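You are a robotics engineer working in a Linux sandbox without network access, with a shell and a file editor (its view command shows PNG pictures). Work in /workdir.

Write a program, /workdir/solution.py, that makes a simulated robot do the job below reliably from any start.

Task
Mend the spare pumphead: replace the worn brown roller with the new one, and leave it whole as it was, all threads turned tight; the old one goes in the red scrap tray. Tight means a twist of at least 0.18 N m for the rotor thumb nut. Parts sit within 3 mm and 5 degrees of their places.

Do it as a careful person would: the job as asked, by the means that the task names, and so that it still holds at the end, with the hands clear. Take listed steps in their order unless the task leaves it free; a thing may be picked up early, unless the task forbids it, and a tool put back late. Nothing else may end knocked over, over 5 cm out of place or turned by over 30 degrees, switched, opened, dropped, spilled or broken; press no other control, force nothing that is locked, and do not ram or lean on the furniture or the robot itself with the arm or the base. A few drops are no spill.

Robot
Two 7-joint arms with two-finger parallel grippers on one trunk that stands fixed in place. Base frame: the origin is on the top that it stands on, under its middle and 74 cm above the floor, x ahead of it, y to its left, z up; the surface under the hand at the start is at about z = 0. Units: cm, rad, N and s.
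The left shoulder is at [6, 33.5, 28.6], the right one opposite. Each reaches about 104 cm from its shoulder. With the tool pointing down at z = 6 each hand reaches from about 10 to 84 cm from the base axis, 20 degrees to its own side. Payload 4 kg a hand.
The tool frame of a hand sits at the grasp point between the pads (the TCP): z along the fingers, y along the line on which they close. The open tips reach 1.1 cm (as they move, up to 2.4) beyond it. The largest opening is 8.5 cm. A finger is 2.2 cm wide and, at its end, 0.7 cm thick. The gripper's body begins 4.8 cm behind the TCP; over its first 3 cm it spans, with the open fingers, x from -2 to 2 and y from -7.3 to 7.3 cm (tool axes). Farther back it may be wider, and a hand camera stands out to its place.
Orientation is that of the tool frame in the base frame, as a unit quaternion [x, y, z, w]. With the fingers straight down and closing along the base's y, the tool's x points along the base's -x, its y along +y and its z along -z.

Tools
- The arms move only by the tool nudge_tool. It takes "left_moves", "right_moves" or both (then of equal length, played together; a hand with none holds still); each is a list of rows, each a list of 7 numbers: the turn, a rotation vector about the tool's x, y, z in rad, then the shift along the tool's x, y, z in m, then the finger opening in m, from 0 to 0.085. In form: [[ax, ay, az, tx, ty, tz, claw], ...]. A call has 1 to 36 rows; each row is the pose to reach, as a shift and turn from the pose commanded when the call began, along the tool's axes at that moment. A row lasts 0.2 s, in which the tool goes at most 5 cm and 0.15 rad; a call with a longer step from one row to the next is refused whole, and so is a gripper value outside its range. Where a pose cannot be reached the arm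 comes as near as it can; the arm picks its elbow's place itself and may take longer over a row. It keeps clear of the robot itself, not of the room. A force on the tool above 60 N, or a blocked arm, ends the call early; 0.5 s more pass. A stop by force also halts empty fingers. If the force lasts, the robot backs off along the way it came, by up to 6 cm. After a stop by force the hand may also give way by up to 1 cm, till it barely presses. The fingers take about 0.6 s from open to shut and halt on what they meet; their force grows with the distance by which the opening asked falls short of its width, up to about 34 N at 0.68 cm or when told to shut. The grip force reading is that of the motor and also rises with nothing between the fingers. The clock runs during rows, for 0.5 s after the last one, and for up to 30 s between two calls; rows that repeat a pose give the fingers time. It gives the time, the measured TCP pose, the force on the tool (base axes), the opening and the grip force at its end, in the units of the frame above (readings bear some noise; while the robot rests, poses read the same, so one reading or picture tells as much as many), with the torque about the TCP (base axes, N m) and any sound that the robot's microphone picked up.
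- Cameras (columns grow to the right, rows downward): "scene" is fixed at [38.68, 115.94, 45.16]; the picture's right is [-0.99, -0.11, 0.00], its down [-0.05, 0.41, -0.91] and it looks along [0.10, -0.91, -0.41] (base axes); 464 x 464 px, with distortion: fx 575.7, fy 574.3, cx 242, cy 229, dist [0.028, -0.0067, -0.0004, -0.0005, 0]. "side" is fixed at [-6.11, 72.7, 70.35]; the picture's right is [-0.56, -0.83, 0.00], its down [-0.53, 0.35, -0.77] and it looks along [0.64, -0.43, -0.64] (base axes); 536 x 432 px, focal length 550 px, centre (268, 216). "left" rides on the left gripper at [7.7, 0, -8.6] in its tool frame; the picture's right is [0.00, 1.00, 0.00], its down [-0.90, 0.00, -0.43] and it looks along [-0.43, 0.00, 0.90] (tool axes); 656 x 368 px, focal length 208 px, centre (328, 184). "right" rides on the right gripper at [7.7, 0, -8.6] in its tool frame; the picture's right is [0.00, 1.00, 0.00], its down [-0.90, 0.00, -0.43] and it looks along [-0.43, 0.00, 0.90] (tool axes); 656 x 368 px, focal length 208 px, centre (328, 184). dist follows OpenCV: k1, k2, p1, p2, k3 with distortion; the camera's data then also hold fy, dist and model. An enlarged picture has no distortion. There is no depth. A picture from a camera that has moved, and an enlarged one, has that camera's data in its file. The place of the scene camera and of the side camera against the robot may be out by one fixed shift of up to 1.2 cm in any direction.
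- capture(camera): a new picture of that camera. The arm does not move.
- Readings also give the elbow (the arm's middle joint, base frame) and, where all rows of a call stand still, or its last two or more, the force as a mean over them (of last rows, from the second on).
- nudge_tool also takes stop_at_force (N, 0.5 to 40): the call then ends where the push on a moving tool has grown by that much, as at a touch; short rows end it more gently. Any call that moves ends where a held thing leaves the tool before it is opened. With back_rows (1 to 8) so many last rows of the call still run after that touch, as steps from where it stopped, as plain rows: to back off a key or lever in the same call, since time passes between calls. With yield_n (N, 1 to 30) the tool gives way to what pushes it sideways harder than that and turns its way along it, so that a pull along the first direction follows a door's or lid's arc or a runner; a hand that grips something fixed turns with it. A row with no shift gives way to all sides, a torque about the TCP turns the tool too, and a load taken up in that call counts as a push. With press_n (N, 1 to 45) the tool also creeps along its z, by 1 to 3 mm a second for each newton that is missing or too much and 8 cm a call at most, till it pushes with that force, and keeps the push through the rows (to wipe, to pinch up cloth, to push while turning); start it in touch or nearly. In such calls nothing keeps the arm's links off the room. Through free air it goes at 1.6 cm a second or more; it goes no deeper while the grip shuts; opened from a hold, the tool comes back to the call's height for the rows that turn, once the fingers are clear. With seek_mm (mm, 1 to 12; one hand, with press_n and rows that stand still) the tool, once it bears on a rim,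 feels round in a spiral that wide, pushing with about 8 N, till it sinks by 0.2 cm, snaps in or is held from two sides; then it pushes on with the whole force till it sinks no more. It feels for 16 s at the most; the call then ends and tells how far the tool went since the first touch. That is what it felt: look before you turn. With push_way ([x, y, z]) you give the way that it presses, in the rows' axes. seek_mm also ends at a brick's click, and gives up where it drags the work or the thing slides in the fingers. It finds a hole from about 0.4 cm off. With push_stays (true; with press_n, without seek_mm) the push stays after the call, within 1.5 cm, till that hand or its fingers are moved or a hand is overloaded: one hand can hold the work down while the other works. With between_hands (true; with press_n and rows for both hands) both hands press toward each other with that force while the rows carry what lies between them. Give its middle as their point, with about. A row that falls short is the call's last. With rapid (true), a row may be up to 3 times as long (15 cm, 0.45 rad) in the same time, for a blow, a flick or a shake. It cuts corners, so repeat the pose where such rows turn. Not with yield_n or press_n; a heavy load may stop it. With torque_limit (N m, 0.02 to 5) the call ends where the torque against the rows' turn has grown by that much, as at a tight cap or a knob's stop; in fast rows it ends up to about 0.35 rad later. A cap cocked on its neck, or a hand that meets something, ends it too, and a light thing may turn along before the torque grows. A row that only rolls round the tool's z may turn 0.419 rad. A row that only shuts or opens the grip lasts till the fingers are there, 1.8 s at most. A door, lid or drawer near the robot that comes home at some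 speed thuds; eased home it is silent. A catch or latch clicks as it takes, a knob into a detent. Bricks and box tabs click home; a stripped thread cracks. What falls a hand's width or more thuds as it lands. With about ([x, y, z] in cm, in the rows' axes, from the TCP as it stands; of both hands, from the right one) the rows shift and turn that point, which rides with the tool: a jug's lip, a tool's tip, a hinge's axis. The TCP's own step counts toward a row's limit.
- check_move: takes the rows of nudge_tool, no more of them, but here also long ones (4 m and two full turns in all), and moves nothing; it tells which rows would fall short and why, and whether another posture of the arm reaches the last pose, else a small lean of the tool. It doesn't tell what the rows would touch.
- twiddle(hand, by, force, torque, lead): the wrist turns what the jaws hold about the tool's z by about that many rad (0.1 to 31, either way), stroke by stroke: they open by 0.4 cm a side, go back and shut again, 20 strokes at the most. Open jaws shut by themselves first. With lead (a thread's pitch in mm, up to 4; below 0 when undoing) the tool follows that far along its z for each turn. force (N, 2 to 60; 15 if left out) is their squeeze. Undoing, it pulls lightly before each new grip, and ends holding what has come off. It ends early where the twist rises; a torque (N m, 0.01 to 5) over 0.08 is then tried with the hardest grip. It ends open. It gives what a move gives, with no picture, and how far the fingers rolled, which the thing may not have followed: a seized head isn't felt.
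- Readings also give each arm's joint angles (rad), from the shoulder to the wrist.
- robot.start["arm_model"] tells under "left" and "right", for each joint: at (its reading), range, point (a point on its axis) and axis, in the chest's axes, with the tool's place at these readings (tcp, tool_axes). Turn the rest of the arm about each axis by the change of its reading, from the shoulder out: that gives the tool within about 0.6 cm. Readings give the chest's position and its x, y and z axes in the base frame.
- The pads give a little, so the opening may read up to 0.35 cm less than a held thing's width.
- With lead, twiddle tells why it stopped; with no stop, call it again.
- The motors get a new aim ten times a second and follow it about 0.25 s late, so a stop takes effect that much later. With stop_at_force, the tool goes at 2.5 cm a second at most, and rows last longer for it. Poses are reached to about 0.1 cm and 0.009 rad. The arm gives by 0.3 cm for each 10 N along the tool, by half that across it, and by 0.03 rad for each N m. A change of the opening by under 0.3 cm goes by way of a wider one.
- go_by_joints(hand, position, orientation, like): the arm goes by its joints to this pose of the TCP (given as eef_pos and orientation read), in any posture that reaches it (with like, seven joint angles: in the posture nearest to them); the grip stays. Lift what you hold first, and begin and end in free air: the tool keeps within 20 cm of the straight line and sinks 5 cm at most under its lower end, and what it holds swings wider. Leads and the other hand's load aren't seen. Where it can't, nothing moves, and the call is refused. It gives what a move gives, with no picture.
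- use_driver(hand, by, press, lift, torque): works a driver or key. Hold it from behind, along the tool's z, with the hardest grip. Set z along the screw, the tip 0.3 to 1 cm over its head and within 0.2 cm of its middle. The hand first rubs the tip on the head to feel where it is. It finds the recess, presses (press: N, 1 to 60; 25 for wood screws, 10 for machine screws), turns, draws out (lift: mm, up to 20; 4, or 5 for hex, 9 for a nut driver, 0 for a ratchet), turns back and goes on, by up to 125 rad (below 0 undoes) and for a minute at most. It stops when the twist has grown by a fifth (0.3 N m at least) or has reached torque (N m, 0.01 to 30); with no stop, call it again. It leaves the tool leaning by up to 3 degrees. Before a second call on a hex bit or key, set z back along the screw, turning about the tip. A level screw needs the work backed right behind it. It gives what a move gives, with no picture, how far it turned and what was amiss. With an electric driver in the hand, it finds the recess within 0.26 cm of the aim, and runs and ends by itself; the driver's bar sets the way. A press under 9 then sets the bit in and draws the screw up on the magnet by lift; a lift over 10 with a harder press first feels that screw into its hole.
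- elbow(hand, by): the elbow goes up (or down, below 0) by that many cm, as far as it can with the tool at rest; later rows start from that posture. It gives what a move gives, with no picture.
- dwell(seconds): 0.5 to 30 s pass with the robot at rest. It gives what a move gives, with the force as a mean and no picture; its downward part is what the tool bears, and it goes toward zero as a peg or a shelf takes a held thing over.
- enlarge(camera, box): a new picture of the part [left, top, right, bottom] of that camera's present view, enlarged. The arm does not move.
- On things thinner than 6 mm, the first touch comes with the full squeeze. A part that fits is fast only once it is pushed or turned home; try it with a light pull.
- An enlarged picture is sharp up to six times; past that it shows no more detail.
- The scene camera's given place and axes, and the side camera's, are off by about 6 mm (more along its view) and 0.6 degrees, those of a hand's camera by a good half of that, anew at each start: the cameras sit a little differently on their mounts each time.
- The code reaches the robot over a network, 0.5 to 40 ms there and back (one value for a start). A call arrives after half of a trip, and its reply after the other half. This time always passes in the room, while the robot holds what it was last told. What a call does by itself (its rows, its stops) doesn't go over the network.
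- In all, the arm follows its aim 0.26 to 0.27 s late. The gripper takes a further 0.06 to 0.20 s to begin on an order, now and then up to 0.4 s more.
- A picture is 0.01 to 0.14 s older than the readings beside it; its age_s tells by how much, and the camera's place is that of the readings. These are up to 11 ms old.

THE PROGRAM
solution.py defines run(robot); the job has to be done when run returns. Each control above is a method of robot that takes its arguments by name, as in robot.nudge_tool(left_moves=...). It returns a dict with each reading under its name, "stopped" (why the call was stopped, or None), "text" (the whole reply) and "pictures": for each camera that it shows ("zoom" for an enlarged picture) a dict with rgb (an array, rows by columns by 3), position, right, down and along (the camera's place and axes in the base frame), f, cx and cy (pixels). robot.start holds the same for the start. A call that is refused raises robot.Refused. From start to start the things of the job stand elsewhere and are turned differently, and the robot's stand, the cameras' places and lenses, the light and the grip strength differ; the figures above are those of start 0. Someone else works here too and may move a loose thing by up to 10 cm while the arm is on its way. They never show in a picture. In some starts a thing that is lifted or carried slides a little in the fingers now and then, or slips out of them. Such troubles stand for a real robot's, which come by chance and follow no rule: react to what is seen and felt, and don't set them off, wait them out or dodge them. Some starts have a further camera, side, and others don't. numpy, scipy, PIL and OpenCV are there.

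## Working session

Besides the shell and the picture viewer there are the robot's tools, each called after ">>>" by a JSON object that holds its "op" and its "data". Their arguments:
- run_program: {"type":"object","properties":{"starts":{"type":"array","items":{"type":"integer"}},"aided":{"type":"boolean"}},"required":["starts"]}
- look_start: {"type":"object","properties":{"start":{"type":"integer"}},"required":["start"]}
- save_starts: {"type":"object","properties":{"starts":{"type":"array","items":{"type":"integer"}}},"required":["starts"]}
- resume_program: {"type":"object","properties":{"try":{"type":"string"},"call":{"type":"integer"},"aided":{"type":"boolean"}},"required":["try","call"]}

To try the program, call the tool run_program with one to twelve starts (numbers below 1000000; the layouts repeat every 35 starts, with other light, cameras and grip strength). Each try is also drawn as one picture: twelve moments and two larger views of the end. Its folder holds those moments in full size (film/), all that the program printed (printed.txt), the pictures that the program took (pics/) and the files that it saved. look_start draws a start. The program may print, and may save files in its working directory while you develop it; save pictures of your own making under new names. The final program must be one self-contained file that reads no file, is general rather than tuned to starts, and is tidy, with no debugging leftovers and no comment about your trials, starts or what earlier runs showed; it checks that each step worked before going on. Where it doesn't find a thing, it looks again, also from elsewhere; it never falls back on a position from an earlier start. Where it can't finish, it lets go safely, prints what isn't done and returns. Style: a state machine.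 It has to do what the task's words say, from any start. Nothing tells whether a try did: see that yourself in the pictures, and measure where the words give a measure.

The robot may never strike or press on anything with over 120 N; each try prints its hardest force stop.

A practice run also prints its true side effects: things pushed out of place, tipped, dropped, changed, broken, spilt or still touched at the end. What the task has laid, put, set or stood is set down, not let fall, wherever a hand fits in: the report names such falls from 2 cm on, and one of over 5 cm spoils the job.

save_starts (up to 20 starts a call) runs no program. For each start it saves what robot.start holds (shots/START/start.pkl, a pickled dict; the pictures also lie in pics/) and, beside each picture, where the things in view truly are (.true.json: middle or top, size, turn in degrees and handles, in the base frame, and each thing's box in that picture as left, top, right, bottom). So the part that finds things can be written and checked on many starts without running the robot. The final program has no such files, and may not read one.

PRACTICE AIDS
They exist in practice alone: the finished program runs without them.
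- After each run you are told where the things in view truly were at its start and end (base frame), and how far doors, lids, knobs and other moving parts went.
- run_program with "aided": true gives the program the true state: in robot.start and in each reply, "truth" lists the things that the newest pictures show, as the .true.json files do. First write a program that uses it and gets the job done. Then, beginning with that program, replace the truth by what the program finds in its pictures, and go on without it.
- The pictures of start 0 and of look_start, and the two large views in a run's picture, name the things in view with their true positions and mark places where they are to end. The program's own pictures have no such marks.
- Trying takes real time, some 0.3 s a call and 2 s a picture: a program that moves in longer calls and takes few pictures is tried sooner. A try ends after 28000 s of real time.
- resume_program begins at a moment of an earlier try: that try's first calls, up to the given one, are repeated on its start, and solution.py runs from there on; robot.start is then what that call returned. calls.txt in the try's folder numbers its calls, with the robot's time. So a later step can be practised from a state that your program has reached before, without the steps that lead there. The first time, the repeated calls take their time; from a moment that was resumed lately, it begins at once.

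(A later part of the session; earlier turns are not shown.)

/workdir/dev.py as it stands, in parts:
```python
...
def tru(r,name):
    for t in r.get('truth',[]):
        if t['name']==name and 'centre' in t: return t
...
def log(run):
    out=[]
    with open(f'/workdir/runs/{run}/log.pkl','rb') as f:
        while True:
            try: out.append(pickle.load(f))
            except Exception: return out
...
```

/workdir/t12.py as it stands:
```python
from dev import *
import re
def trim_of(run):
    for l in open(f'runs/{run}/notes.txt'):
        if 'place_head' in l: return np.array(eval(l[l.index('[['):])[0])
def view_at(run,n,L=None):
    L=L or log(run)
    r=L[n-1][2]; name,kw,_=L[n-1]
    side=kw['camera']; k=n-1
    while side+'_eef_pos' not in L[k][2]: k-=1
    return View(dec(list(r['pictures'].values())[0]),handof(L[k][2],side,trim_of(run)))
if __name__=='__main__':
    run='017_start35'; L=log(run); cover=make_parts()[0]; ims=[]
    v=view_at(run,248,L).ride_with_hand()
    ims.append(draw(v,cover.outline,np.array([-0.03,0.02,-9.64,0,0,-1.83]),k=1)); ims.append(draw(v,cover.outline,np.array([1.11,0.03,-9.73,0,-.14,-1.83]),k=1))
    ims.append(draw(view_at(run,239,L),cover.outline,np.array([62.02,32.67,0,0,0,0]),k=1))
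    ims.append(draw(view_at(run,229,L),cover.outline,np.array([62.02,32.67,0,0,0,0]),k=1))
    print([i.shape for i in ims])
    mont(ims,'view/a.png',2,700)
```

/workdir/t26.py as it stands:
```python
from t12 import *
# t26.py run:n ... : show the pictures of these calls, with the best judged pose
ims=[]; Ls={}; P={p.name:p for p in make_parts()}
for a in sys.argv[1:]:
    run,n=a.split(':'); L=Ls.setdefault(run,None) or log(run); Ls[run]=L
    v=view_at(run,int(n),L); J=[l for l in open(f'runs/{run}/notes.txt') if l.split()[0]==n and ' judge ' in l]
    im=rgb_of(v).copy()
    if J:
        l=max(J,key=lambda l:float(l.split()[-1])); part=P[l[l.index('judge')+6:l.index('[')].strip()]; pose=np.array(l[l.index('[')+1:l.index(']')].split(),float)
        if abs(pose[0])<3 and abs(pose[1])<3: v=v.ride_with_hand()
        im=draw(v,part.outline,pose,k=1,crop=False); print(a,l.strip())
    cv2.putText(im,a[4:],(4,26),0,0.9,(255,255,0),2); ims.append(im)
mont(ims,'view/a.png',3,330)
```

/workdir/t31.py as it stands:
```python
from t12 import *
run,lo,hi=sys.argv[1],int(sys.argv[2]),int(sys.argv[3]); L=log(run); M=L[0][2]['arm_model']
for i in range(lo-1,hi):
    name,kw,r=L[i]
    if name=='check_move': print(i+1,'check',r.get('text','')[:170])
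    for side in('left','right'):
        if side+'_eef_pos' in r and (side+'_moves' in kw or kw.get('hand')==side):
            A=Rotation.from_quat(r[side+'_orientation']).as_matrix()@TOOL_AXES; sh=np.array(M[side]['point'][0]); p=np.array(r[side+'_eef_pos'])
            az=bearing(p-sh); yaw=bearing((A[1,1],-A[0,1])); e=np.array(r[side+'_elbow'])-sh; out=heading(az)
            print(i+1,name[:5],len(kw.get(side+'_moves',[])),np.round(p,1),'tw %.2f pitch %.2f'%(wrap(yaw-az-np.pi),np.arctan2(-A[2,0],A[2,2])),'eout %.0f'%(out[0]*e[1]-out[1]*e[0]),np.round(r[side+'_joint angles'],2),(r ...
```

>>> {"op": "run_program", "data": {"starts": [73,74,77,78,79,80,81,82,83,84,85,86], "aided": true}}

```text
start 73: the program ran to its end; ended at 736 s after 293 calls; force stops 0; side effects: none; picture: runs/022_start73/film.png
truly, at the start (base frame, cm): spare pumphead middle [49.0, -34.7, 4.2], turned -174.0 degrees; new roller middle [33.8, -26.4, 1.2], turned 78.0 degrees; white roller middle [47.3, -36.0, 4.7], turned -174.0 degrees; white roller middle [50.9, -35.6, 4.7], turned -174.0 degrees; rotor disc middle [49.0, -34.7, 6.3], turned -174.0 degrees; brass collar middle [49.0, -34.7, 7.2], turned -174.0 degrees; rotor thumb nut middle [49.0, -34.7, 8.6], turned -174.0 degrees; clear rotor cover middle [49.0, -34.7, 7.6], turned -174.0 degrees; worn brown roller middle [48.8, -32.7, 4.7], turned -174.0 degrees; red scrap tray top [61.6, -52.2, 0.4], turned 104.0 degrees; green spares tray middle [35.1, -12.1, 0.6], turned 126.0 degrees; red scrap tray middle [61.6, -52.2, 1.4], turned 104.0 degrees
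truly, at the end (base frame, cm): spare pumphead middle [49.0, -34.7, 4.2], turned -174.0 degrees; new roller middle [48.8, -32.7, 4.7], turned 53.0 degrees; white roller middle [47.3, -36.0, 4.7], turned -174.0 degrees; white roller middle [50.9, -35.6, 4.7], turned -174.0 degrees; rotor disc middle [49.0, -34.7, 6.3], turned -174.0 degrees; brass collar middle [49.0, -34.7, 7.2], turned -173.0 degrees; rotor thumb nut middle [49.0, -34.7, 8.6], turned 170.0 degrees; clear rotor cover middle [49.0, -34.7, 7.6], turned -174.0 degrees; worn brown roller middle [61.2, -51.8, 1.6], turned 170.0 degrees; red scrap tray top [61.6, -52.2, 0.4], turned 104.0 degrees
cover: set aside
thumb nut: set aside
set_aside: the right hand did not get to its place (DRILL: the held thing left the tool)
collar: set aside
disc: set aside
worn roller: put in the scrap tray
new roller: mounted
disc: mounted
collar: mounted
thumb nut: mounted
cover: mounted
The pumphead is mended.
real 1225 cpu 50

start 74: the program ran to its end; ended at 668 s after 260 calls; force stops 0; side effects: none; picture: runs/022_start74/film.png
truly, at the start (base frame, cm): spare pumphead middle [40.1, -40.2, 4.2], turned 70.0 degrees; new roller middle [42.2, -3.2, 1.2], turned -8.0 degrees; white roller middle [39.8, -38.2, 4.7], turned 70.0 degrees; white roller middle [38.6, -41.6, 4.7], turned 70.0 degrees; rotor disc middle [40.1, -40.2, 6.3], turned 70.0 degrees; brass collar middle [40.1, -40.2, 7.2], turned 70.0 degrees; rotor thumb nut middle [40.1, -40.2, 8.6], turned 70.0 degrees; clear rotor cover middle [40.1, -40.2, 7.6], turned 70.0 degrees; worn brown roller middle [42.1, -40.9, 4.7], turned 70.0 degrees; red scrap tray top [65.3, -47.8, 0.4], turned 156.0 degrees; red scrap tray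 middle [65.3, -47.8, 1.4], turned 156.0 degrees; green spares tray middle [28.6, -17.7, 0.6], turned 108.0 degrees
truly, at the end (base frame, cm): spare pumphead middle [40.2, -40.3, 4.2], turned 70.0 degrees; new roller middle [42.1, -41.0, 4.7], turned -59.0 degrees; white roller middle [39.8, -38.2, 4.7], turned 70.0 degrees; white roller middle [38.6, -41.6, 4.7], turned 70.0 degrees; rotor disc middle [40.1, -40.2, 6.3], turned 70.0 degrees; brass collar middle [40.1, -40.3, 7.2], turned 70.0 degrees; rotor thumb nut middle [40.2, -40.3, 8.6], turned -153.0 degrees; clear rotor cover middle [40.2, -40.3, 7.6], turned 73.0 degrees; worn brown roller middle [64.9, -47.8, 1.6], turned 71.0 degrees; red scrap tray top [65.3, -47.8, 0.4], turned 156.0 degrees
cover: set aside
thumb nut: set aside
collar: set aside
disc: set aside
worn roller: put in the scrap tray
new roller: mounted
disc: mounted
collar: mounted
thumb nut: mounted
cover: mounted
The pumphead is mended.
real 1102 cpu 23

start 77: the program ran to its end; ended at 804 s after 353 calls; force stops 0; side effects: none; picture: runs/022_start77/film.png
truly, at the start (base frame, cm): spare pumphead middle [46.4, -35.0, 4.2], turned 151.0 degrees; new roller middle [34.3, -26.8, 1.2], turned 4.0 degrees; white roller middle [44.3, -35.0, 4.7], turned 151.0 degrees; white roller middle [47.4, -36.8, 4.7], turned 151.0 degrees; rotor disc middle [46.4, -35.0, 6.3], turned 151.0 degrees; brass collar middle [46.4, -35.0, 7.2], turned 151.0 degrees; rotor thumb nut middle [46.4, -35.0, 8.6], turned 151.0 degrees; clear rotor cover middle [46.4, -35.0, 7.6], turned 151.0 degrees; worn brown roller middle [47.4, -33.2, 4.7], turned 151.0 degrees; red scrap tray top [59.2, -50.8, 0.4], turned 169.0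 degrees; green spares tray middle [29.7, -17.6, 0.6], turned 150.0 degrees; red scrap tray middle [59.2, -50.8, 1.4], turned 169.0 degrees
truly, at the end (base frame, cm): spare pumphead middle [46.4, -35.0, 4.2], turned 151.0 degrees; new roller middle [47.4, -33.1, 4.7], turned -8.0 degrees; white roller middle [44.3, -35.0, 4.7], turned 151.0 degrees; white roller middle [47.5, -36.8, 4.7], turned 151.0 degrees; rotor disc middle [46.4, -35.0, 6.3], turned 151.0 degrees; brass collar middle [46.4, -35.0, 7.2], turned 102.0 degrees; rotor thumb nut middle [46.4, -35.0, 8.6], turned -31.0 degrees; clear rotor cover middle [46.4, -35.0, 7.6], turned 178.0 degrees; worn brown roller middle [58.8, -50.8, 1.6], turned -37.0 degrees; red scrap tray top [59.2, -50.8, 0.4], turned 169.0 degrees
set_aside: the right hand did not get to its place (DRILL: the held thing left the tool)
cover: set aside
thumb nut: set aside
set_aside: the right hand did not get to its place (DRILL: the held thing left the tool)
collar: set aside
set_aside: the right hand did not get to its place (stopped in row 9 (right hand): the held thing left the tool; the commanded pose is now the measured one)
disc: set aside
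scrap: the right hand did not get to its place (DRILL: the held thing left the tool)
worn roller: put in the scrap tray
new roller: mounted
disc: mounted
bring: the right hand did not get to its place (DRILL: the held thing left the tool)
collar: mounted
bring: the right hand did not get to its place (DRILL: the held thing left the tool)
thumb nut: mounted
cover: mounted
The pumphead is mended.
real 1464 cpu 123

start 78: the program ran to its end; ended at 497 s after 260 calls; force stops 0; side effects: none; picture: runs/022_start78/film.png
truly, at the start (base frame, cm): spare pumphead middle [44.2, -34.9, 4.2], turned 123.0 degrees; new roller middle [45.2, -8.9, 1.2], turned -162.0 degrees; white roller middle [42.3, -33.9, 4.7], turned 123.0 degrees; white roller middle [44.3, -37.0, 4.7], turned 123.0 degrees; rotor disc middle [44.2, -34.9, 6.3], turned 123.0 degrees; brass collar middle [44.2, -34.9, 7.2], turned 123.0 degrees; rotor thumb nut middle [44.2, -34.9, 8.6], turned 123.0 degrees; clear rotor cover middle [44.2, -34.9, 7.6], turned 123.0 degrees; worn brown roller middle [45.9, -33.7, 4.7], turned 123.0 degrees; red scrap tray top [60.5, -49.2, 0.4], turned 150.0 degrees; green spares tray middle [37.1, -19.2, 0.6], turned 125.0 degrees; red scrap tray middle [60.5, -49.2, 1.4], turned 150.0 degrees
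truly, at the end (base frame, cm): spare pumphead middle [44.2, -34.9, 4.2], turned 123.0 degrees; new roller middle [46.0, -33.7, 4.7], turned 170.0 degrees; white roller middle [42.3, -33.9, 4.7], turned 123.0 degrees; white roller middle [44.3, -37.0, 4.7], turned 123.0 degrees; rotor disc middle [44.2, -34.9, 6.3], turned 123.0 degrees; brass collar middle [44.2, -34.8, 7.2], turned 123.0 degrees; rotor thumb nut middle [13.7, 21.6, 1.3], turned -50.0 degrees; clear rotor cover middle [62.9, -30.0, 4.6], turned 123.0 degrees; worn brown roller middle [60.2, -49.1, 1.6], turned 109.0 degrees; red scrap tray top [60.5, -49.2, 0.4], turned 150.0 degrees
cover: set aside
thumb nut: set aside
collar: set aside
disc: set aside
worn roller: put in the scrap tray
new roller: mounted
disc: mounted
collar: mounted
bring: the right hand did not get to its place (DRILL: the held thing left the tool)
reach_loose: the right hand did not get to its place (it fell short)
hunt: the right hand did not get to its place (stopped in row 4 (right hand): the arm was blocked; the commanded pose is now the measured one)
hunt: the right hand did not get to its place (it fell short)
hunt: the right hand did not get to its place (it fell short)
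hunt: the right hand did not get to its place (stopped in row 1 (right hand): the arm was blocked (hand on something outside); the commanded pose is now the measured one)
hunt: the right hand did not get to its place (it fell short)
hunt: the right hand did not get to its place (it fell short)
hunt: the right hand did not get to its place (it fell short)
hunt: the right hand did not get to its place (it fell short)
Not done: the thumb nut is not mounted.
Not done: the cover is not mounted.
real 749 cpu 27

start 79: the program ran to its end; ended at 882 s after 359 calls; force stops 0; side effects: none; picture: runs/022_start79/film.png
truly, at the start (base frame, cm): spare pumphead middle [32.8, -33.1, 4.2], turned 74.0 degrees; new roller middle [36.5, -17.9, 1.2], turned 85.0 degrees; white roller middle [32.3, -31.1, 4.7], turned 74.0 degrees; white roller middle [31.3, -34.6, 4.7], turned 74.0 degrees; rotor disc middle [32.8, -33.1, 6.3], turned 74.0 degrees; brass collar middle [32.8, -33.1, 7.2], turned 74.0 degrees; rotor thumb nut middle [32.8, -33.1, 8.6], turned 74.0 degrees; clear rotor cover middle [32.8, -33.1, 7.6], turned 74.0 degrees; worn brown roller middle [34.8, -33.7, 4.7], turned 74.0 degrees; red scrap tray top [51.7, -19.9, 0.4], turned -8.0 degrees; red scrap tray middle [51.7, -19.9, 1.4], turned -8.0 degrees; green spares tray middle [27.4, -3.6, 0.6], turned 106.0 degrees
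truly, at the end (base frame, cm): spare pumphead middle [32.7, -33.2, 4.2], turned 74.0 degrees; new roller middle [34.7, -33.7, 4.7], turned 57.0 degrees; white roller middle [32.2, -31.2, 4.7], turned 74.0 degrees; white roller middle [31.2, -34.6, 4.7], turned 74.0 degrees; rotor disc middle [32.7, -33.2, 6.3], turned 74.0 degrees; brass collar middle [32.7, -33.2, 7.2], turned 74.0 degrees; rotor thumb nut middle [32.7, -33.2, 8.6], turned 136.0 degrees; clear rotor cover middle [32.7, -33.2, 7.6], turned 74.0 degrees; worn brown roller middle [51.3, -20.1, 1.6], turned 83.0 degrees; red scrap tray top [51.7, -19.9, 0.4], turned -8.0 degrees
cover: set aside
thumb nut: set aside
collar: set aside
lift: the disc is not in the fingers
disc: set aside
worn roller: put in the scrap tray
new roller: mounted
bring: the right hand did not get to its place (stopped in row 13 (right hand): the held thing left the tool; the commanded pose is now the measured one)
bring: the right hand did not get to its place (stopped in row 6 (right hand): the held thing left the tool; the commanded pose is now the measured one)
disc: mounted
collar: mounted
thumb nut: mounted
cover: mounted
The pumphead is mended.
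real 1789 cpu 261

start 80: the program ran to its end; ended at 853 s after 360 calls; force stops 0; side effects: none; picture: runs/022_start80/film.png
truly, at the start (base frame, cm): spare pumphead middle [50.2, -23.3, 4.2], turned 86.0 degrees; new roller middle [54.0, -3.5, 1.2], turned 94.0 degrees; white roller middle [49.2, -21.4, 4.7], turned 86.0 degrees; white roller middle [49.0, -25.0, 4.7], turned 86.0 degrees; rotor disc middle [50.2, -23.3, 6.3], turned 86.0 degrees; brass collar middle [50.2, -23.3, 7.2], turned 86.0 degrees; rotor thumb nut middle [50.2, -23.3, 8.6], turned 86.0 degrees; clear rotor cover middle [50.2, -23.3, 7.6], turned 86.0 degrees; worn brown roller middle [52.3, -23.4, 4.7], turned 86.0 degrees; red scrap tray top [64.8, -34.7, 0.4], turned 159.0 degrees; green spares tray middle [34.2, -4.8, 0.6], turned 152.0 degrees; red scrap tray middle [64.8, -34.7, 1.4], turned 159.0 degrees
truly, at the end (base frame, cm): spare pumphead middle [50.2, -23.3, 4.2], turned 86.0 degrees; new roller middle [52.3, -23.4, 4.7], turned 62.0 degrees; white roller middle [49.3, -21.3, 4.7], turned 86.0 degrees; white roller middle [49.0, -25.0, 4.7], turned 86.0 degrees; rotor disc middle [50.1, -23.2, 6.3], turned 86.0 degrees; brass collar middle [50.2, -23.3, 7.2], turned 73.0 degrees; rotor thumb nut middle [50.2, -23.3, 8.6], turned 146.0 degrees; clear rotor cover middle [50.2, -23.3, 7.6], turned 86.0 degrees; worn brown roller middle [64.5, -34.7, 1.6], turned 57.0 degrees; red scrap tray top [64.8, -34.7, 0.4], turned 159.0 degrees
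cover: set aside
thumb nut: set aside
set_aside: the right hand did not get to its place (DRILL: the held thing left the tool)
collar: set aside
disc: set aside
worn roller: put in the scrap tray
new roller: mounted
bring: the right hand did not get to its place (DRILL: the held thing left the tool)
disc: mounted
bring: the right hand did not get to its place (DRILL: the held thing left the tool)
collar: mounted
thumb nut: mounted
cover: mounted
The pumphead is mended.
real 1625 cpu 146

start 81: the program ran to its end; ended at 714 s after 293 calls; force stops 0; side effects: none; picture: runs/022_start81/film.png
truly, at the start (base frame, cm): spare pumphead middle [44.2, -3.1, 4.2], turned 99.0 degrees; new roller middle [22.9, 11.4, 1.2], turned 20.0 degrees; white roller middle [42.9, -1.4, 4.7], turned 99.0 degrees; white roller middle [43.5, -5.0, 4.7], turned 99.0 degrees; rotor disc middle [44.2, -3.1, 6.3], turned 99.0 degrees; brass collar middle [44.2, -3.1, 7.2], turned 99.0 degrees; rotor thumb nut middle [44.2, -3.1, 8.6], turned 99.0 degrees; clear rotor cover middle [44.2, -3.1, 7.6], turned 99.0 degrees; worn brown roller middle [46.3, -2.8, 4.7], turned 99.0 degrees; red scrap tray top [21.3, -10.4, 0.4], turned 106.0 degrees; green spares tray middle [34.8, 13.5, 0.6], turned 83.0 degrees; red scrap tray middle [21.3, -10.4, 1.4], turned 106.0 degrees
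truly, at the end (base frame, cm): spare pumphead middle [44.2, -3.1, 4.2], turned 100.0 degrees; new roller middle [46.3, -2.8, 4.7], turned -14.0 degrees; white roller middle [42.9, -1.5, 4.7], turned 100.0 degrees; white roller middle [43.5, -5.1, 4.7], turned 100.0 degrees; rotor disc middle [44.3, -3.1, 6.3], turned 100.0 degrees; brass collar middle [44.2, -3.1, 7.2], turned 101.0 degrees; rotor thumb nut middle [44.2, -3.1, 8.6], turned -165.0 degrees; clear rotor cover middle [44.2, -3.1, 7.6], turned 64.0 degrees; worn brown roller middle [21.2, -10.9, 1.6], turned 113.0 degrees; red scrap tray top [21.3, -10.4, 0.4], turned 106.0 degrees
cover: set aside
thumb nut: set aside
collar: set aside
disc: set aside
worn roller: put in the scrap tray
new roller: mounted
disc: mounted
collar: mounted
thumb nut: mounted
bring: the right hand did not get to its place (DRILL: the held thing left the tool)
cover: mounted
The pumphead is mended.
real 1192 cpu 26

start 82: the program ran to its end; ended at 1198 s after 566 calls; force stops 0; side effects: none; picture: runs/022_start82/film.png
truly, at the start (base frame, cm): spare pumphead middle [48.6, -28.8, 4.2], turned 138.0 degrees; new roller middle [35.3, -21.2, 1.2], turned 148.0 degrees; white roller middle [46.6, -28.3, 4.7], turned 138.0 degrees; white roller middle [49.3, -30.8, 4.7], turned 138.0 degrees; rotor disc middle [48.6, -28.8, 6.3], turned 138.0 degrees; brass collar middle [48.6, -28.8, 7.2], turned 138.0 degrees; rotor thumb nut middle [48.6, -28.8, 8.6], turned 138.0 degrees; clear rotor cover middle [48.6, -28.8, 7.6], turned 138.0 degrees; worn brown roller middle [50.1, -27.2, 4.7], turned 138.0 degrees; red scrap tray top [57.8, -44.4, 0.4], turned 111.0 degrees; green spares tray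 middle [26.7, -7.7, 0.6], turned 142.0 degrees; red scrap tray middle [57.8, -44.4, 1.4], turned 111.0 degrees
truly, at the end (base frame, cm): spare pumphead middle [48.7, -28.8, 4.2], turned 138.0 degrees; new roller middle [50.1, -27.3, 4.7], turned 136.0 degrees; white roller middle [46.6, -28.3, 4.7], turned 138.0 degrees; white roller middle [49.3, -30.8, 4.7], turned 138.0 degrees; rotor disc middle [48.6, -28.8, 6.3], turned 138.0 degrees; brass collar middle [48.6, -28.8, 7.2], turned 115.0 degrees; rotor thumb nut middle [48.7, -28.8, 8.6], turned -39.0 degrees; clear rotor cover middle [57.4, -87.3, 4.8], turned -46.0 degrees; worn brown roller middle [57.7, -44.4, 1.6], turned 123.0 degrees; red scrap tray top [57.8, -44.4, 0.4], turned 111.0 degrees
cover: set aside
set_aside: the right hand did not get to its place (DRILL: the held thing left the tool)
thumb nut: set aside
set_aside: the collar is not in the fingers
collar: set aside
disc: set aside
worn roller: put in the scrap tray
new roller: mounted
bring: the right hand did not get to its place (DRILL: the held thing left the tool)
disc: mounted
collar: mounted
thumb nut: mounted
bring: the right hand did not get to its place (DRILL: the held thing left the tool)
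hunt: the cover is nowhere to be seen
hunt: the cover is nowhere to be seen
hunt: the cover is nowhere to be seen
Not done: the cover is not mounted.
real 2168 cpu 428

start 83: the program ran to its end; ended at 850 s after 372 calls; force stops 0; side effects: none; picture: runs/022_start83/film.png
truly, at the start (base frame, cm): spare pumphead middle [43.0, -17.5, 4.2], turned 154.0 degrees; new roller middle [38.4, -3.4, 1.2], turned 128.0 degrees; white roller middle [40.9, -17.6, 4.7], turned 154.0 degrees; white roller middle [44.2, -19.2, 4.7], turned 154.0 degrees; rotor disc middle [43.0, -17.5, 6.3], turned 154.0 degrees; brass collar middle [43.0, -17.5, 7.2], turned 154.0 degrees; rotor thumb nut middle [43.0, -17.5, 8.6], turned 154.0 degrees; clear rotor cover middle [43.0, -17.5, 7.6], turned 154.0 degrees; worn brown roller middle [44.0, -15.6, 4.7], turned 154.0 degrees; red scrap tray top [58.5, -45.5, 0.4], turned 115.0 degrees; red scrap tray middle [58.5, -45.5, 1.4], turned 115.0 degrees; green spares tray middle [23.2, -9.1, 0.6], turned 127.0 degrees
truly, at the end (base frame, cm): 
cover: set aside
thumb nut: set aside
set_aside: the right hand did not get to its place (DRILL: the held thing left the tool)
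collar: set aside
disc: set aside
worn roller: put in the scrap tray
new roller: mounted
bring: the right hand did not get to its place (stopped in row 8 (right hand): the held thing left the tool; the commanded pose is now the measured one)
disc: mounted
reach_loose: the collar is not in the fingers
reach_loose: the hand finds no way to the place of the collar
hunt: the collar is nowhere to be seen
reach_loose: the hand finds no way to the place of the collar
reach_loose: the hand finds no way to the place of the collar
hunt: the collar is nowhere to be seen
Not done: the collar is not mounted.
Not done: the thumb nut is not mounted.
Not done: the cover is not mounted.
real 1406 cpu 228

start 84: the program ran to its end; ended at 649 s after 239 calls; force stops 0; side effects: none; picture: runs/022_start84/film.png
truly, at the start (base frame, cm): spare pumphead middle [37.8, -7.6, 4.2], turned 133.0 degrees; new roller middle [49.7, -10.7, 1.2], turned -42.0 degrees; white roller middle [35.8, -7.0, 4.7], turned 133.0 degrees; white roller middle [38.3, -9.6, 4.7], turned 133.0 degrees; rotor disc middle [37.8, -7.6, 6.3], turned 133.0 degrees; brass collar middle [37.8, -7.6, 7.2], turned 133.0 degrees; rotor thumb nut middle [37.8, -7.6, 8.6], turned 133.0 degrees; clear rotor cover middle [37.8, -7.6, 7.6], turned 133.0 degrees; worn brown roller middle [39.3, -6.2, 4.7], turned 133.0 degrees; red scrap tray top [40.6, -35.3, 0.4], turned 169.0 degrees; red scrap tray middle [40.6, -35.3, 1.4], turned 169.0 degrees; green spares tray middle [23.5, 0.3, 0.6], turned 117.0 degrees
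truly, at the end (base frame, cm): spare pumphead middle [37.8, -7.6, 4.2], turned 133.0 degrees; new roller middle [39.3, -6.2, 4.7], turned 16.0 degrees; white roller middle [35.8, -7.0, 4.7], turned 133.0 degrees; white roller middle [38.3, -9.6, 4.7], turned 133.0 degrees; rotor disc middle [37.8, -7.6, 6.3], turned 133.0 degrees; brass collar middle [37.8, -7.6, 7.2], turned 134.0 degrees; rotor thumb nut middle [37.8, -7.6, 8.6], turned -126.0 degrees; clear rotor cover middle [37.8, -7.6, 7.6], turned 133.0 degrees; worn brown roller middle [40.2, -35.3, 1.6], turned 88.0 degrees; red scrap tray top [40.6, -35.3, 0.4], turned 169.0 degrees
cover: set aside
thumb nut: set aside
collar: set aside
disc: set aside
worn roller: put in the scrap tray
new roller: mounted
disc: mounted
collar: mounted
thumb nut: mounted
cover: mounted
The pumphead is mended.
real 1077 cpu 22

start 85: the program ran to its end; ended at 718 s after 269 calls; force stops 0; side effects: none; picture: runs/022_start85/film.png
truly, at the start (base frame, cm): spare pumphead middle [40.6, -17.1, 4.2], turned 76.0 degrees; new roller middle [16.1, -2.0, 1.2], turned 22.0 degrees; white roller middle [40.0, -15.1, 4.7], turned 76.0 degrees; white roller middle [39.1, -18.7, 4.7], turned 76.0 degrees; rotor disc middle [40.6, -17.1, 6.3], turned 76.0 degrees; brass collar middle [40.6, -17.1, 7.2], turned 76.0 degrees; rotor thumb nut middle [40.6, -17.1, 8.6], turned 76.0 degrees; clear rotor cover middle [40.6, -17.1, 7.6], turned 76.0 degrees; worn brown roller middle [42.6, -17.6, 4.7], turned 76.0 degrees; red scrap tray top [57.3, -39.6, 0.4], turned 145.0 degrees; red scrap tray middle [57.3, -39.6, 1.4], turned 145.0 degrees; green spares tray middle [24.3, -6.0, 0.6], turned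 135.0 degrees
truly, at the end (base frame, cm): spare pumphead middle [40.6, -17.2, 4.2], turned 76.0 degrees; new roller middle [42.6, -17.6, 4.7], turned 40.0 degrees; white roller middle [40.0, -15.1, 4.7], turned 76.0 degrees; white roller middle [39.2, -18.7, 4.7], turned 76.0 degrees; rotor disc middle [40.6, -17.1, 6.3], turned 76.0 degrees; brass collar middle [40.6, -17.2, 7.2], turned 70.0 degrees; rotor thumb nut middle [40.6, -17.2, 8.6], turned 66.0 degrees; clear rotor cover middle [40.6, -17.2, 7.6], turned 76.0 degrees; worn brown roller middle [57.0, -39.5, 1.6], turned 47.0 degrees; red scrap tray top [57.3, -39.6, 0.4], turned 145.0 degrees
cover: set aside
thumb nut: set aside
collar: set aside
set_aside: the right hand did not get to its place (DRILL: the held thing left the tool)
disc: set aside
worn roller: put in the scrap tray
new roller: mounted
disc: mounted
collar: mounted
thumb nut: mounted
cover: mounted
The pumphead is mended.
real 1197 cpu 27

start 86: the program ran to its end; ended at 849 s after 347 calls; force stops 0; side effects: none; picture: runs/022_start86/film.png
truly, at the start (base frame, cm): spare pumphead middle [48.8, -23.0, 4.2], turned 160.0 degrees; new roller middle [19.8, -13.3, 1.2], turned -57.0 degrees; white roller middle [46.7, -23.4, 4.7], turned 160.0 degrees; white roller middle [50.2, -24.6, 4.7], turned 160.0 degrees; rotor disc middle [48.8, -23.0, 6.3], turned 160.0 degrees; brass collar middle [48.8, -23.0, 7.2], turned 160.0 degrees; rotor thumb nut middle [48.8, -23.0, 8.6], turned 160.0 degrees; clear rotor cover middle [48.8, -23.0, 7.6], turned 160.0 degrees; worn brown roller middle [49.5, -21.0, 4.7], turned 160.0 degrees; red scrap tray top [59.7, -42.8, 0.4], turned 162.0 degrees;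 green spares tray middle [33.1, -13.8, 0.6], turned 159.0 degrees; red scrap tray middle [59.7, -42.8, 1.4], turned 162.0 degrees
truly, at the end (base frame, cm): spare pumphead middle [48.8, -23.0, 4.2], turned 160.0 degrees; new roller middle [49.5, -21.0, 4.7], turned 162.0 degrees; white roller middle [46.7, -23.4, 4.7], turned 160.0 degrees; white roller middle [50.1, -24.6, 4.7], turned 160.0 degrees; rotor disc middle [48.7, -23.0, 6.3], turned 160.0 degrees; brass collar middle [48.8, -23.0, 7.2], turned 160.0 degrees; rotor thumb nut middle [48.8, -23.0, 8.6], turned -19.0 degrees; clear rotor cover middle [48.8, -23.0, 7.6], turned 178.0 degrees; worn brown roller middle [59.3, -42.8, 1.6], turned 130.0 degrees; red scrap tray top [59.7, -42.8, 0.4], turned 162.0 degrees
set_aside: the right hand did not get to its place (stopped in row 8 (right hand): the held thing left the tool; the commanded pose is now the measured one)
cover: set aside
thumb nut: set aside
collar: set aside
set_aside: the right hand did not get to its place (DRILL: the held thing left the tool)
disc: set aside
worn roller: put in the scrap tray
reach_loose: the new roller is not in the fingers
new roller: mounted
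disc: mounted
collar: mounted
thumb nut: mounted
cover: mounted
The pumphead is mended.
real 1725 cpu 198
```

```bash
cd /workdir; awk '/DRILL/{f=1} f' runs/022_start78/notes.txt | cut -c1-210 | head -50; python t31.py 022_start78 215 240 | cut -c1-200
```

```text
 209  452.6   nudge_tool {} [44.32, -35.06, 12.35] F [0.4, -0.8, 0.2] w 0.00 j7 1.54   DRILL: the held thing left the tool
 209  452.6 !! Trouble('the right hand did not get to its place (DRILL: the held thing left the tool)')
 209  452.6 == recover thumb nut right
 211  455.7 == hunt thumb nut right
 215  456.9    judge thumb nut [ 55.61 -42.89   1.7    3.14   0.    -0.66] 0.23
 215  456.9    judge thumb nut [ 55.71 -44.49   0.51   0.28   0.7   -0.66] 0.13
 215  456.9    judge thumb nut [ 55.15 -42.7   -0.     0.     0.    -0.66] 0.22
 215  456.9    judge thumb nut [ 55.89 -43.42   1.24  -1.12  -1.09  -0.66] 0.27
 216  456.9    judge thumb nut [ 75.98 -59.93   1.7    3.14   0.    -0.66] 0.23
 216  456.9    judge thumb nut [ 76.94 -60.9    0.51  -0.52  -0.51  -0.66] 0.26
 216  456.9    judge thumb nut [ 76.78 -60.74   0.     0.     0.    -0.66] 0.18
 216  456.9    judge thumb nut [ 76.82 -60.07   1.21   1.09  -1.12  -0.66] 0.63
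 217  456.9    judge thumb nut [ 53.1  -47.16   1.7    3.14   0.    -0.66] 0.17
 217  456.9    judge thumb nut [ 54.18 -47.17   0.51   0.31   0.73  -0.66] 0.11
 217  456.9    judge thumb nut [ 55.11 -48.06  -0.     0.     0.    -0.66] 0.04
 217  456.9    judge thumb nut [ 55.44 -48.26   1.24  -0.8   -1.42  -0.66] 0.25
 221  461.9    judge thumb nut [ 55.66 -42.75   1.7    3.14   0.    -0.66] 0.21
 221  461.9    judge thumb nut [ 55.61 -44.6    0.51   0.37   0.76  -0.66] 0.13
 221  461.9    judge thumb nut [ 56.87 -42.93   0.     0.     0.    -0.66] 0.15
 221  461.9    judge thumb nut [ 55.7  -44.21   1.24   0.73   1.27  -0.66] 0.11
 222  461.9    judge thumb nut [ 62.83 -72.52   1.7    3.14   0.    -0.66] 0.18
 222  461.9    judge thumb nut [ 63.69 -73.02   0.51   0.43   0.46  -0.66] 0.15
 222  461.9    judge thumb nut [ 62.8  -72.02   0.     0.     0.    -0.66] 0.13
 222  461.9    judge thumb nut [ 64.27 -69.78   1.22   0.56  -1.46  -0.66] 0.81
 222  461.9 == found thumb nut right [ 63.19 -70.19   1.22] tilt 89.57 true [13.7, 21.6, 1.3] tilt 90
 222  461.9 == reach_loose thumb nut right
 223  461.9    choose right [ 62.74 -70.37   2.76   3.51   0.4 ] polar [67.94  0.95] of 144
 229  470.1    judge thumb nut [ 66.26 -71.73   1.21   0.56  -1.45  -0.66] 0.06
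 229  470.1 == hunt thumb nut right
 233  471.6    judge thumb nut [ 35.54 -93.59   1.7    3.14   0.    -0.66] 0.17
 233  471.6    judge thumb nut [ 36.15 -95.91   0.49  -0.54   0.5   -0.66] 0.30
 233  471.6    judge thumb nut [ 37.41 -94.58   0.     0.     0.    -0.66] 0.29
 233  471.6    judge thumb nut [ 36.81 -95.93   1.24  -1.1   -1.1   -0.66] 0.84
 233  471.6 == found thumb nut right [ 35.99 -95.11   1.24] tilt 89.02 true [13.7, 21.6, 1.3] tilt 90
 233  471.6 == reach_loose thumb nut right
 234  471.6    choose right [ 35.82 -94.94   2.68   2.36   0.2 ] polar [68.74  0.34] of 144
 235  475.7 !! Trouble('the right hand did not get to its place (it fell short)')
 235  475.7 == recover thumb nut right
 236  476.6 == hunt thumb nut right
 238  478.0   nudge_tool {} [36.72, -89.48, 19.1] F [1.7, 1.8, -0.5] w 8.42 j7 0.35   stopped in row 4 (right hand): the arm was blocked
 238  478.0 !! Trouble('the right hand did not get to its place (stopped in row 4 (right hand): the arm was blocked; the commanded pose is now the measured one)')
 238  478.0 == recover thumb nut right
 239  478.9 == hunt thumb nut right
 241  479.9 !! Trouble('the right hand did not get to its place (it fell short)')
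 241  479.9 == recover thumb nut right
 242  480.9 == hunt thumb nut right
 244  481.8 !! Trouble('the right hand did not get to its place (it fell short)')
 244  481.8 == recover thumb nut right
 245  482.8 == hunt thumb nut right
 247  484.1   nudge_tool {} [34.87, -87.84, 24.78] F [3.5, 2.1, -1.8] w 8.45 j7 0.31   stopped in row 1 (right hand): the arm was blocked (hand on something outside)
218 check every row is in reach
219 nudge 4 [ 44.2 -35.   25. ] tw 1.60 pitch 0.00 eout -7 [-0.61  0.32 -0.72  1.76  0.22  1.15  1.36] 
223 check every row is in reach
224 nudge 3 [ 50.  -40.3  23.1] tw 1.46 pitch 0.09 eout -9 [-0.66  0.47 -0.65  1.61  0.22  1.14  1.27] 
225 nudge 3 [ 55.1 -47.4  21.1] tw 1.32 pitch 0.17 eout -11 [-0.73  0.61 -0.57  1.44  0.17  1.13  1.22] 
226 nudge 3 [ 59.1 -55.2  19.1] tw 1.18 pitch 0.26 eout -12 [-0.8   0.74 -0.51  1.29  0.1   1.09  1.16] 
227 nudge 3 [ 61.7 -63.8  17. ] tw 1.04 pitch 0.35 eout -12 [-0.88  0.84 -0.46  1.16  0.04  1.04  1.1 ] 
228 nudge 2 [ 62.8 -70.3  15.9] tw 0.95 pitch 0.40 eout -12 [-0.93  0.92 -0.44  1.04 -0.    1.02  1.06] 
230 check every row is in reach
231 nudge 4 [ 58.4 -66.1  25.3] tw 0.95 pitch 0.00 eout -3 [-0.66  0.83 -0.26  0.79  0.18  1.54  0.86] 
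234 check every row is in reach
235 nudge 12 [ 39.  -93.5  16.7] tw 0.31 pitch 0.20 eout -1 [-1.1   0.88 -0.05  0.96  0.02  1.1   0.32] 
236 nudge 2 [ 38.9 -93.6  16.6] tw 0.32 pitch 0.19 eout -1 [-1.09  0.88 -0.04  0.96  0.03  1.09  0.31] 
237 check every row is in reach
238 nudge 4 [ 36.7 -89.5  19.1] tw 0.34 pitch 0.05 eout -3 [-1.14  0.88 -0.08  0.86 -0.02  1.37  0.35] stopped in row 4 (right hand): the arm was blocked; the commanded pose is now the measured
239 nudge 2 [ 36.8 -89.5  19.2] tw 0.33 pitch 0.06 eout -3 [-1.14  0.88 -0.08  0.86 -0.02  1.37  0.35] 
240 check every row is in reach
```

```bash
cd /workdir; awk '/== reach_loose collar/{f=1} f' runs/022_start83/notes.txt | grep -v "elbow" | cut -c1-210 | head -90; wc -l /tmp/comb_after.txt
```

```text
 193  468.4 == reach_loose collar right
 194  468.4    choose right [ 53.7  -31.86   2.77   4.36   0.6 ] polar [47.71  1.2 ] of 12
 201  476.4    judge collar [ 54.13 -30.83   0.     0.     0.    -0.61] 0.82
 207  482.1    judge collar [ 54.09 -30.77   0.     0.     0.    -0.61] 0.82
 210  486.4 !! Trouble('the collar is not in the fingers')
 210  486.4 == recover collar right
 212  488.4   nudge_tool {'stop_at_force': 20} [53.67, -31.85, 3.53] F [0.3, -0.2, 0.0] w 0.00 j7 2.43   stopped in row 3 (right hand): the held thing left the tool
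 212  488.4 == hunt collar right
 231  511.6    comb collar None mid None true [54.7, -29.7, 0.6] tilt 180 cpu 21.69
 239  546.9    judge collar [ 54.91 -30.24   0.     0.     0.    -0.61] 0.90
 239  546.9    judge collar [ 54.51 -31.58   1.06  -1.46   0.44  -0.61] 0.61
 239  546.9 == found collar right [ 54.91 -30.24   0.6 ] tilt 0.00 true [54.7, -29.7, 0.6] tilt 180
 239  546.9 == reach_loose collar right
 239  546.9 !! Trouble('the hand finds no way to the place of the collar')
 239  546.9 == recover collar right
 240  548.7 == hunt collar right
 256  572.7    comb collar None mid None true [54.7, -29.7, 0.6] tilt 180 cpu 23.55
 278  632.7 !! Trouble('the collar is nowhere to be seen')
 278  632.7 == recover collar left
 279  634.1 == hunt collar left
 299  669.5    comb collar None mid None true [54.7, -29.7, 0.6] tilt 180 cpu 22.10
 307  705.1    judge collar [ 54.9  -30.23  -0.     0.     0.    -0.61] 0.91
 307  705.1    judge collar [ 54.53 -31.54   1.06  -1.51   0.45  -0.61] 0.58
 307  705.1 == found collar right [ 54.9  -30.23   0.6 ] tilt 0.00 true [54.7, -29.7, 0.6] tilt 180
 307  705.1 == reach_loose collar right
 307  705.1 !! Trouble('the hand finds no way to the place of the collar')
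 307  705.1 == recover collar right
 308  706.9 == hunt collar right
 324  729.5    comb collar None mid None true [54.7, -29.7, 0.6] tilt 180 cpu 20.19
 332  763.2    judge collar [ 54.9  -30.25   0.     0.     0.    -0.61] 0.90
 332  763.2    judge collar [ 54.54 -31.56   1.06  -1.53   0.47  -0.61] 0.55
 332  763.2 == found collar right [ 54.9  -30.25   0.6 ] tilt 0.00 true [54.7, -29.7, 0.6] tilt 180
 332  763.2 == reach_loose collar right
 332  763.2 !! Trouble('the hand finds no way to the place of the collar')
 332  763.2 == recover collar right
 333  765.3 == hunt collar right
 349  789.1    comb collar None mid None true [54.7, -29.7, 0.6] tilt 180 cpu 19.37
 371  847.4 !! Trouble('the collar is nowhere to be seen')
 371  847.4 == give_up collar left
46 /tmp/comb_after.txt
```

```bash
cd /workdir; python t26.py 022_start78:216 022_start78:222 022_start78:233 022_start83:201 022_start83:231 022_start83:239
```

```text
022_start78:216 216  456.9    judge thumb nut [ 76.82 -60.07   1.21   1.09  -1.12  -0.66] 0.63
022_start78:222 222  461.9    judge thumb nut [ 64.27 -69.78   1.22   0.56  -1.46  -0.66] 0.81
022_start78:233 233  471.6    judge thumb nut [ 36.81 -95.93   1.24  -1.1   -1.1   -0.66] 0.84
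022_start83:201 201  476.4    judge collar [ 54.13 -30.83   0.     0.     0.    -0.61] 0.82
022_start83:239 239  546.9    judge collar [ 54.91 -30.24   0.     0.     0.    -0.61] 0.90
```

View /workdir/view/a.png

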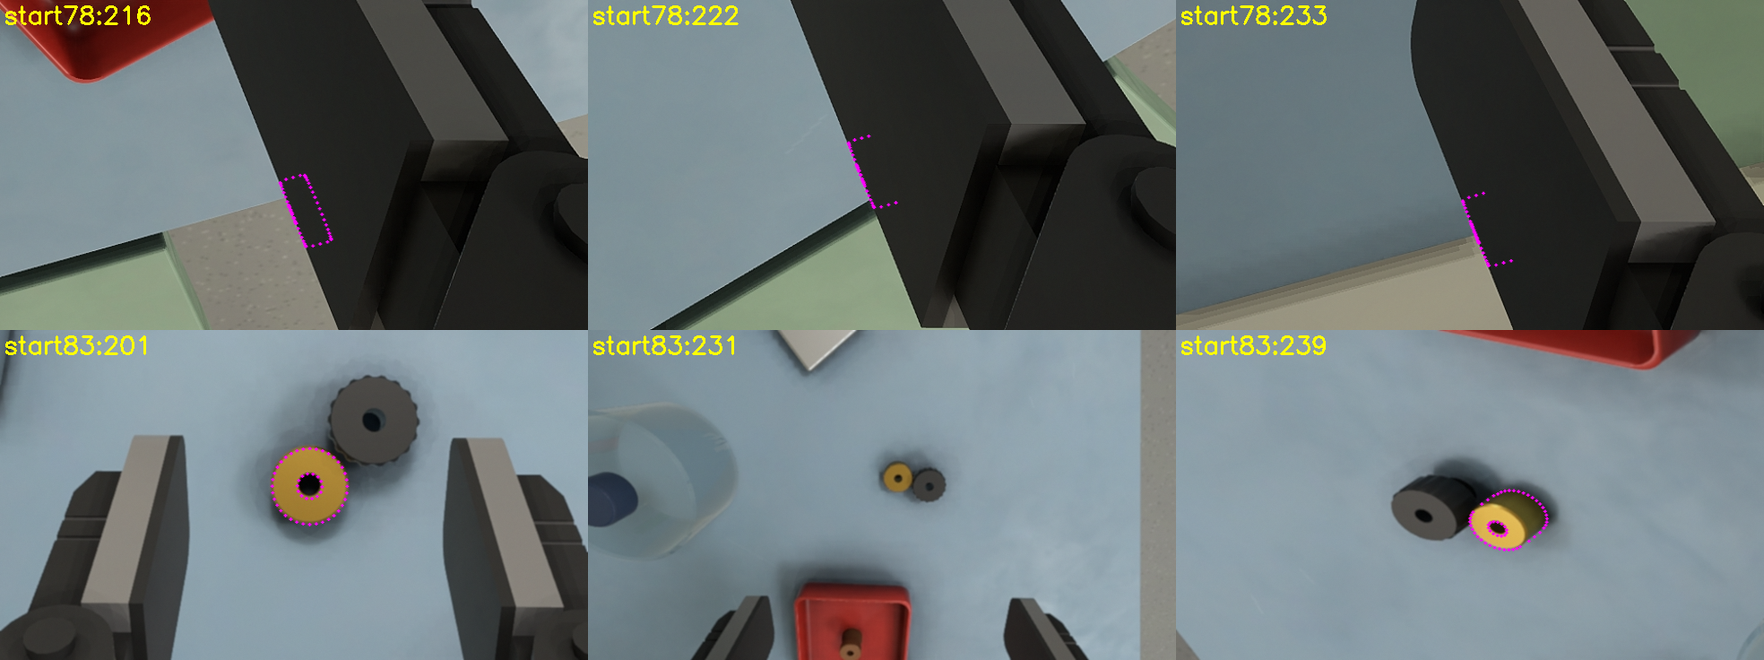

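View /workdir/runs/022_start78/film.png

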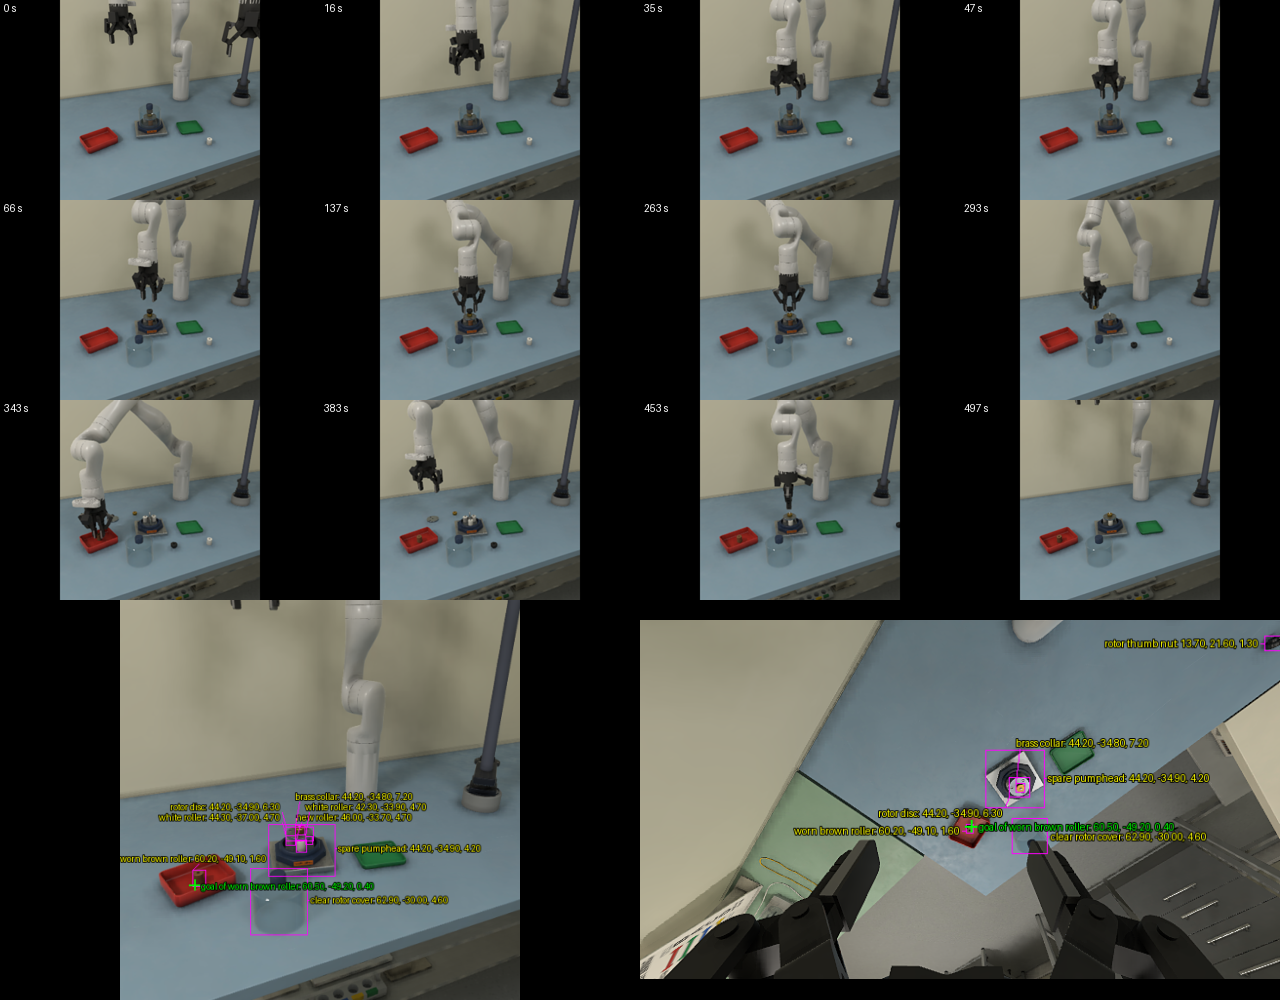

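```bash
cd /workdir; awk '$1>=78 && $1<=195' runs/022_start83/notes.txt | grep "found\|!!\|comb\|choose\|drill" | cut -c1-170; python - <<'EOF'
import sys; sys.argv=['x']
from t12 import *
L=log('022_start83'); last={}
for i,(n,kw,r) in enumerate(L[:240]):
    for name in ('brass collar','rotor thumb nut'):
        t=tru(r,name)
        if t and last.get(name)!=t['centre'] and t['centre'][2]<2: print(i+1,name,t['centre'],t['tilt']); last[name]=t['centre']
EOF
cat t28.py; wc -l /tmp/comb_after.txt
```

```text
  78  286.2    choose right [ 58.51 -21.02   2.83   5.03   0.01] polar [53.84  1.67] of 24
  78  286.2    drill at 3.07
  79  289.7 !! Trouble('the right hand did not get to its place (DRILL: the held thing left the tool)')
  92  303.3 == found collar right [ 54.1  -30.77   0.6 ] tilt 0.00 true [54.2, -30.6, 0.6] tilt 180
  97  305.4    choose right [ 43.02 -17.62   8.1    2.16   0.  ] polar [40.07 -1.38] of 6
 103  314.5    choose right [ 58.98 -20.43   2.31   1.89  -0.  ] polar [54.44 -1.48] of 24
 109  324.5 == found disc right [ 59.   -20.36   0.3 ] tilt 0.00 true [59.0, -20.3, 0.3] tilt 0
 115  328.8    choose right [ 43.96 -15.74   7.     4.25   0.  ] polar [41.68  0.68] of 2
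 121  340.7    choose right [ 58.22 -45.57   3.73   3.46  -0.  ] polar [53.7   0.56] of 24
 128  352.9 == found worn roller right [ 58.26 -45.7    1.6 ] tilt 0.00 true [58.3, -45.6, 1.6] tilt 0
 130  352.9    choose right [38.56 -3.64  3.5   4.45  0.  ] polar [43.83  0.58] of 412
 139  365.6    choose right [ 43.95 -15.77   7.06   4.25  -0.  ] polar [41.66  0.68] of 2
 150  381.7    choose right [ 59.   -20.36   2.1    3.98   0.  ] polar [54.48  0.61] of 60
 160  392.8    choose right [ 43.02 -17.64   8.08   4.25  -0.  ] polar [40.06  0.72] of 3
 161  394.9 !! Trouble('the right hand did not get to its place (stopped in row 8 (right hand): the held thing left the tool; the commanded pose is now the measured one)'
 174  410.6    comb disc [ 52.22 -21.34   0.02   0.     0.02  -1.14] mid [ 52.23 -21.34   0.32] true [52.2, -21.1, 0.3] tilt 0 cpu 85.74
 174  410.6 == found disc right [ 52.23 -21.34   0.32] tilt 1.20 true [52.2, -21.1, 0.3] tilt 0
 175  410.6    choose right [ 52.23 -21.34   2.12   3.05   0.  ] polar [47.66 -0.34] of 32
 182  451.8    choose right [ 43.01 -17.62   8.07   3.2    0.02] polar [40.06 -0.33] of 3
 194  468.4    choose right [ 53.7  -31.86   2.77   4.36   0.6 ] polar [47.71  1.2 ] of 12
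64 rotor thumb nut [54.5, -29.0, 1.8] 1
65 rotor thumb nut [54.6, -29.0, 0.9] 1
66 rotor thumb nut [54.5, -29.0, 0.9] 0
79 brass collar [54.2, -30.6, 0.6] 180
79 rotor thumb nut [56.5, -29.5, 0.9] 0
209 rotor thumb nut [56.6, -29.6, 0.9] 9
210 brass collar [54.7, -29.7, 0.6] 180
210 rotor thumb nut [57.0, -29.0, 0.9] 0
# all recorded judge results: visible fraction, colour shares, truth
from t12 import *
import os
cv2.setNumThreads(1)
from multiprocessing import Pool
NAMES={'cover': 'clear rotor cover', 'thumb nut': 'rotor thumb nut', 'collar': 'brass collar', 'disc': 'rotor disc', 'worn roller': 'worn brown roller', 'new roller': 'new roller'}
H={'cover':4.55,'thumb nut':.85,'collar':.6,'disc':.3,'new roller':1.2,'worn roller':1.2}
def one(run):
    L=log(run); P={p.name:p for p in make_parts()}; out=[]; state=None; casts={}
    if trim_of(run) is None: return []
    ch=Chart()
    for name,kw,r in L:
        if name=='capture' and kw['camera'] not in casts:
            k=[i for i,x in enumerate(L) if x[2] is r][0]; j=k
            while kw['camera']+'_eef_pos' not in L[j][2]: j-=1
            casts[kw['camera']]=ch.cast_of(View(dec(r['pictures'][kw['camera']]),handof(L[j][2],kw['camera'])))
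    for l in open(f'runs/{run}/notes.txt'):
        w=l.split()
        if len(w)<4 or not w[0].isdigit(): continue
        if w[2]=='==': state=w[3]
        if w[2]=='judge':
            name=l[l.index('judge')+6:l.index('[')].strip(); pose=np.array(l[l.index('[')+1:l.index(']')].split(),float); sc=float(w[-1]); n=int(w[0])
            if sc<.5 or L[n-1][0]!='enlarge': continue
            v=view_at(run,n,L); v.cast=casts[L[n-1][1]['camera']]; part=P[name]; inhand=abs(pose[0])<3 and abs(pose[1])<3
            if state=='calibrate': pass
            t=None
            for j in range(n-1,max(n-30,0),-1):
                t=t or tru(L[j][2],NAMES[name])
            if inhand: v=v.ride_with_hand(); err=0
            else: err=np.linalg.norm(placed(H[name]*UP,pose)-t['centre']) if t else np.nan
            vis=len(visible_outline(v,part.outline,pose,())[0])/len(part.outline((v.place-pose[:3])@axes_of(pose)))
            body=placed(circle(0.6*part.radius,part.high-0.2,count=24)[:,:3],pose); seen=v.sees(body); px=v.project(body)
            h=np.mean([0]+list(sample(v.hue_likeness(part.tint),px)[seen])); f=np.mean([0]+list(sample(v.likeness(part.tint),px)[seen]))
            out.append((run,n,state,name,inhand,sc,err,vis,h,f,t and t['tilt'],np.degrees(tilt_of(pose))))
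    return out
if __name__=='__main__':
    runs=[r for r in sorted(os.listdir('runs')) if r[:3] in sys.argv[1:]]
    with Pool(2) as p: R=sum(p.map(one,runs,1),[])
    pickle.dump(R,open('/tmp/judge.pkl','wb')); print(len(R))
50 /tmp/comb_after.txt
```

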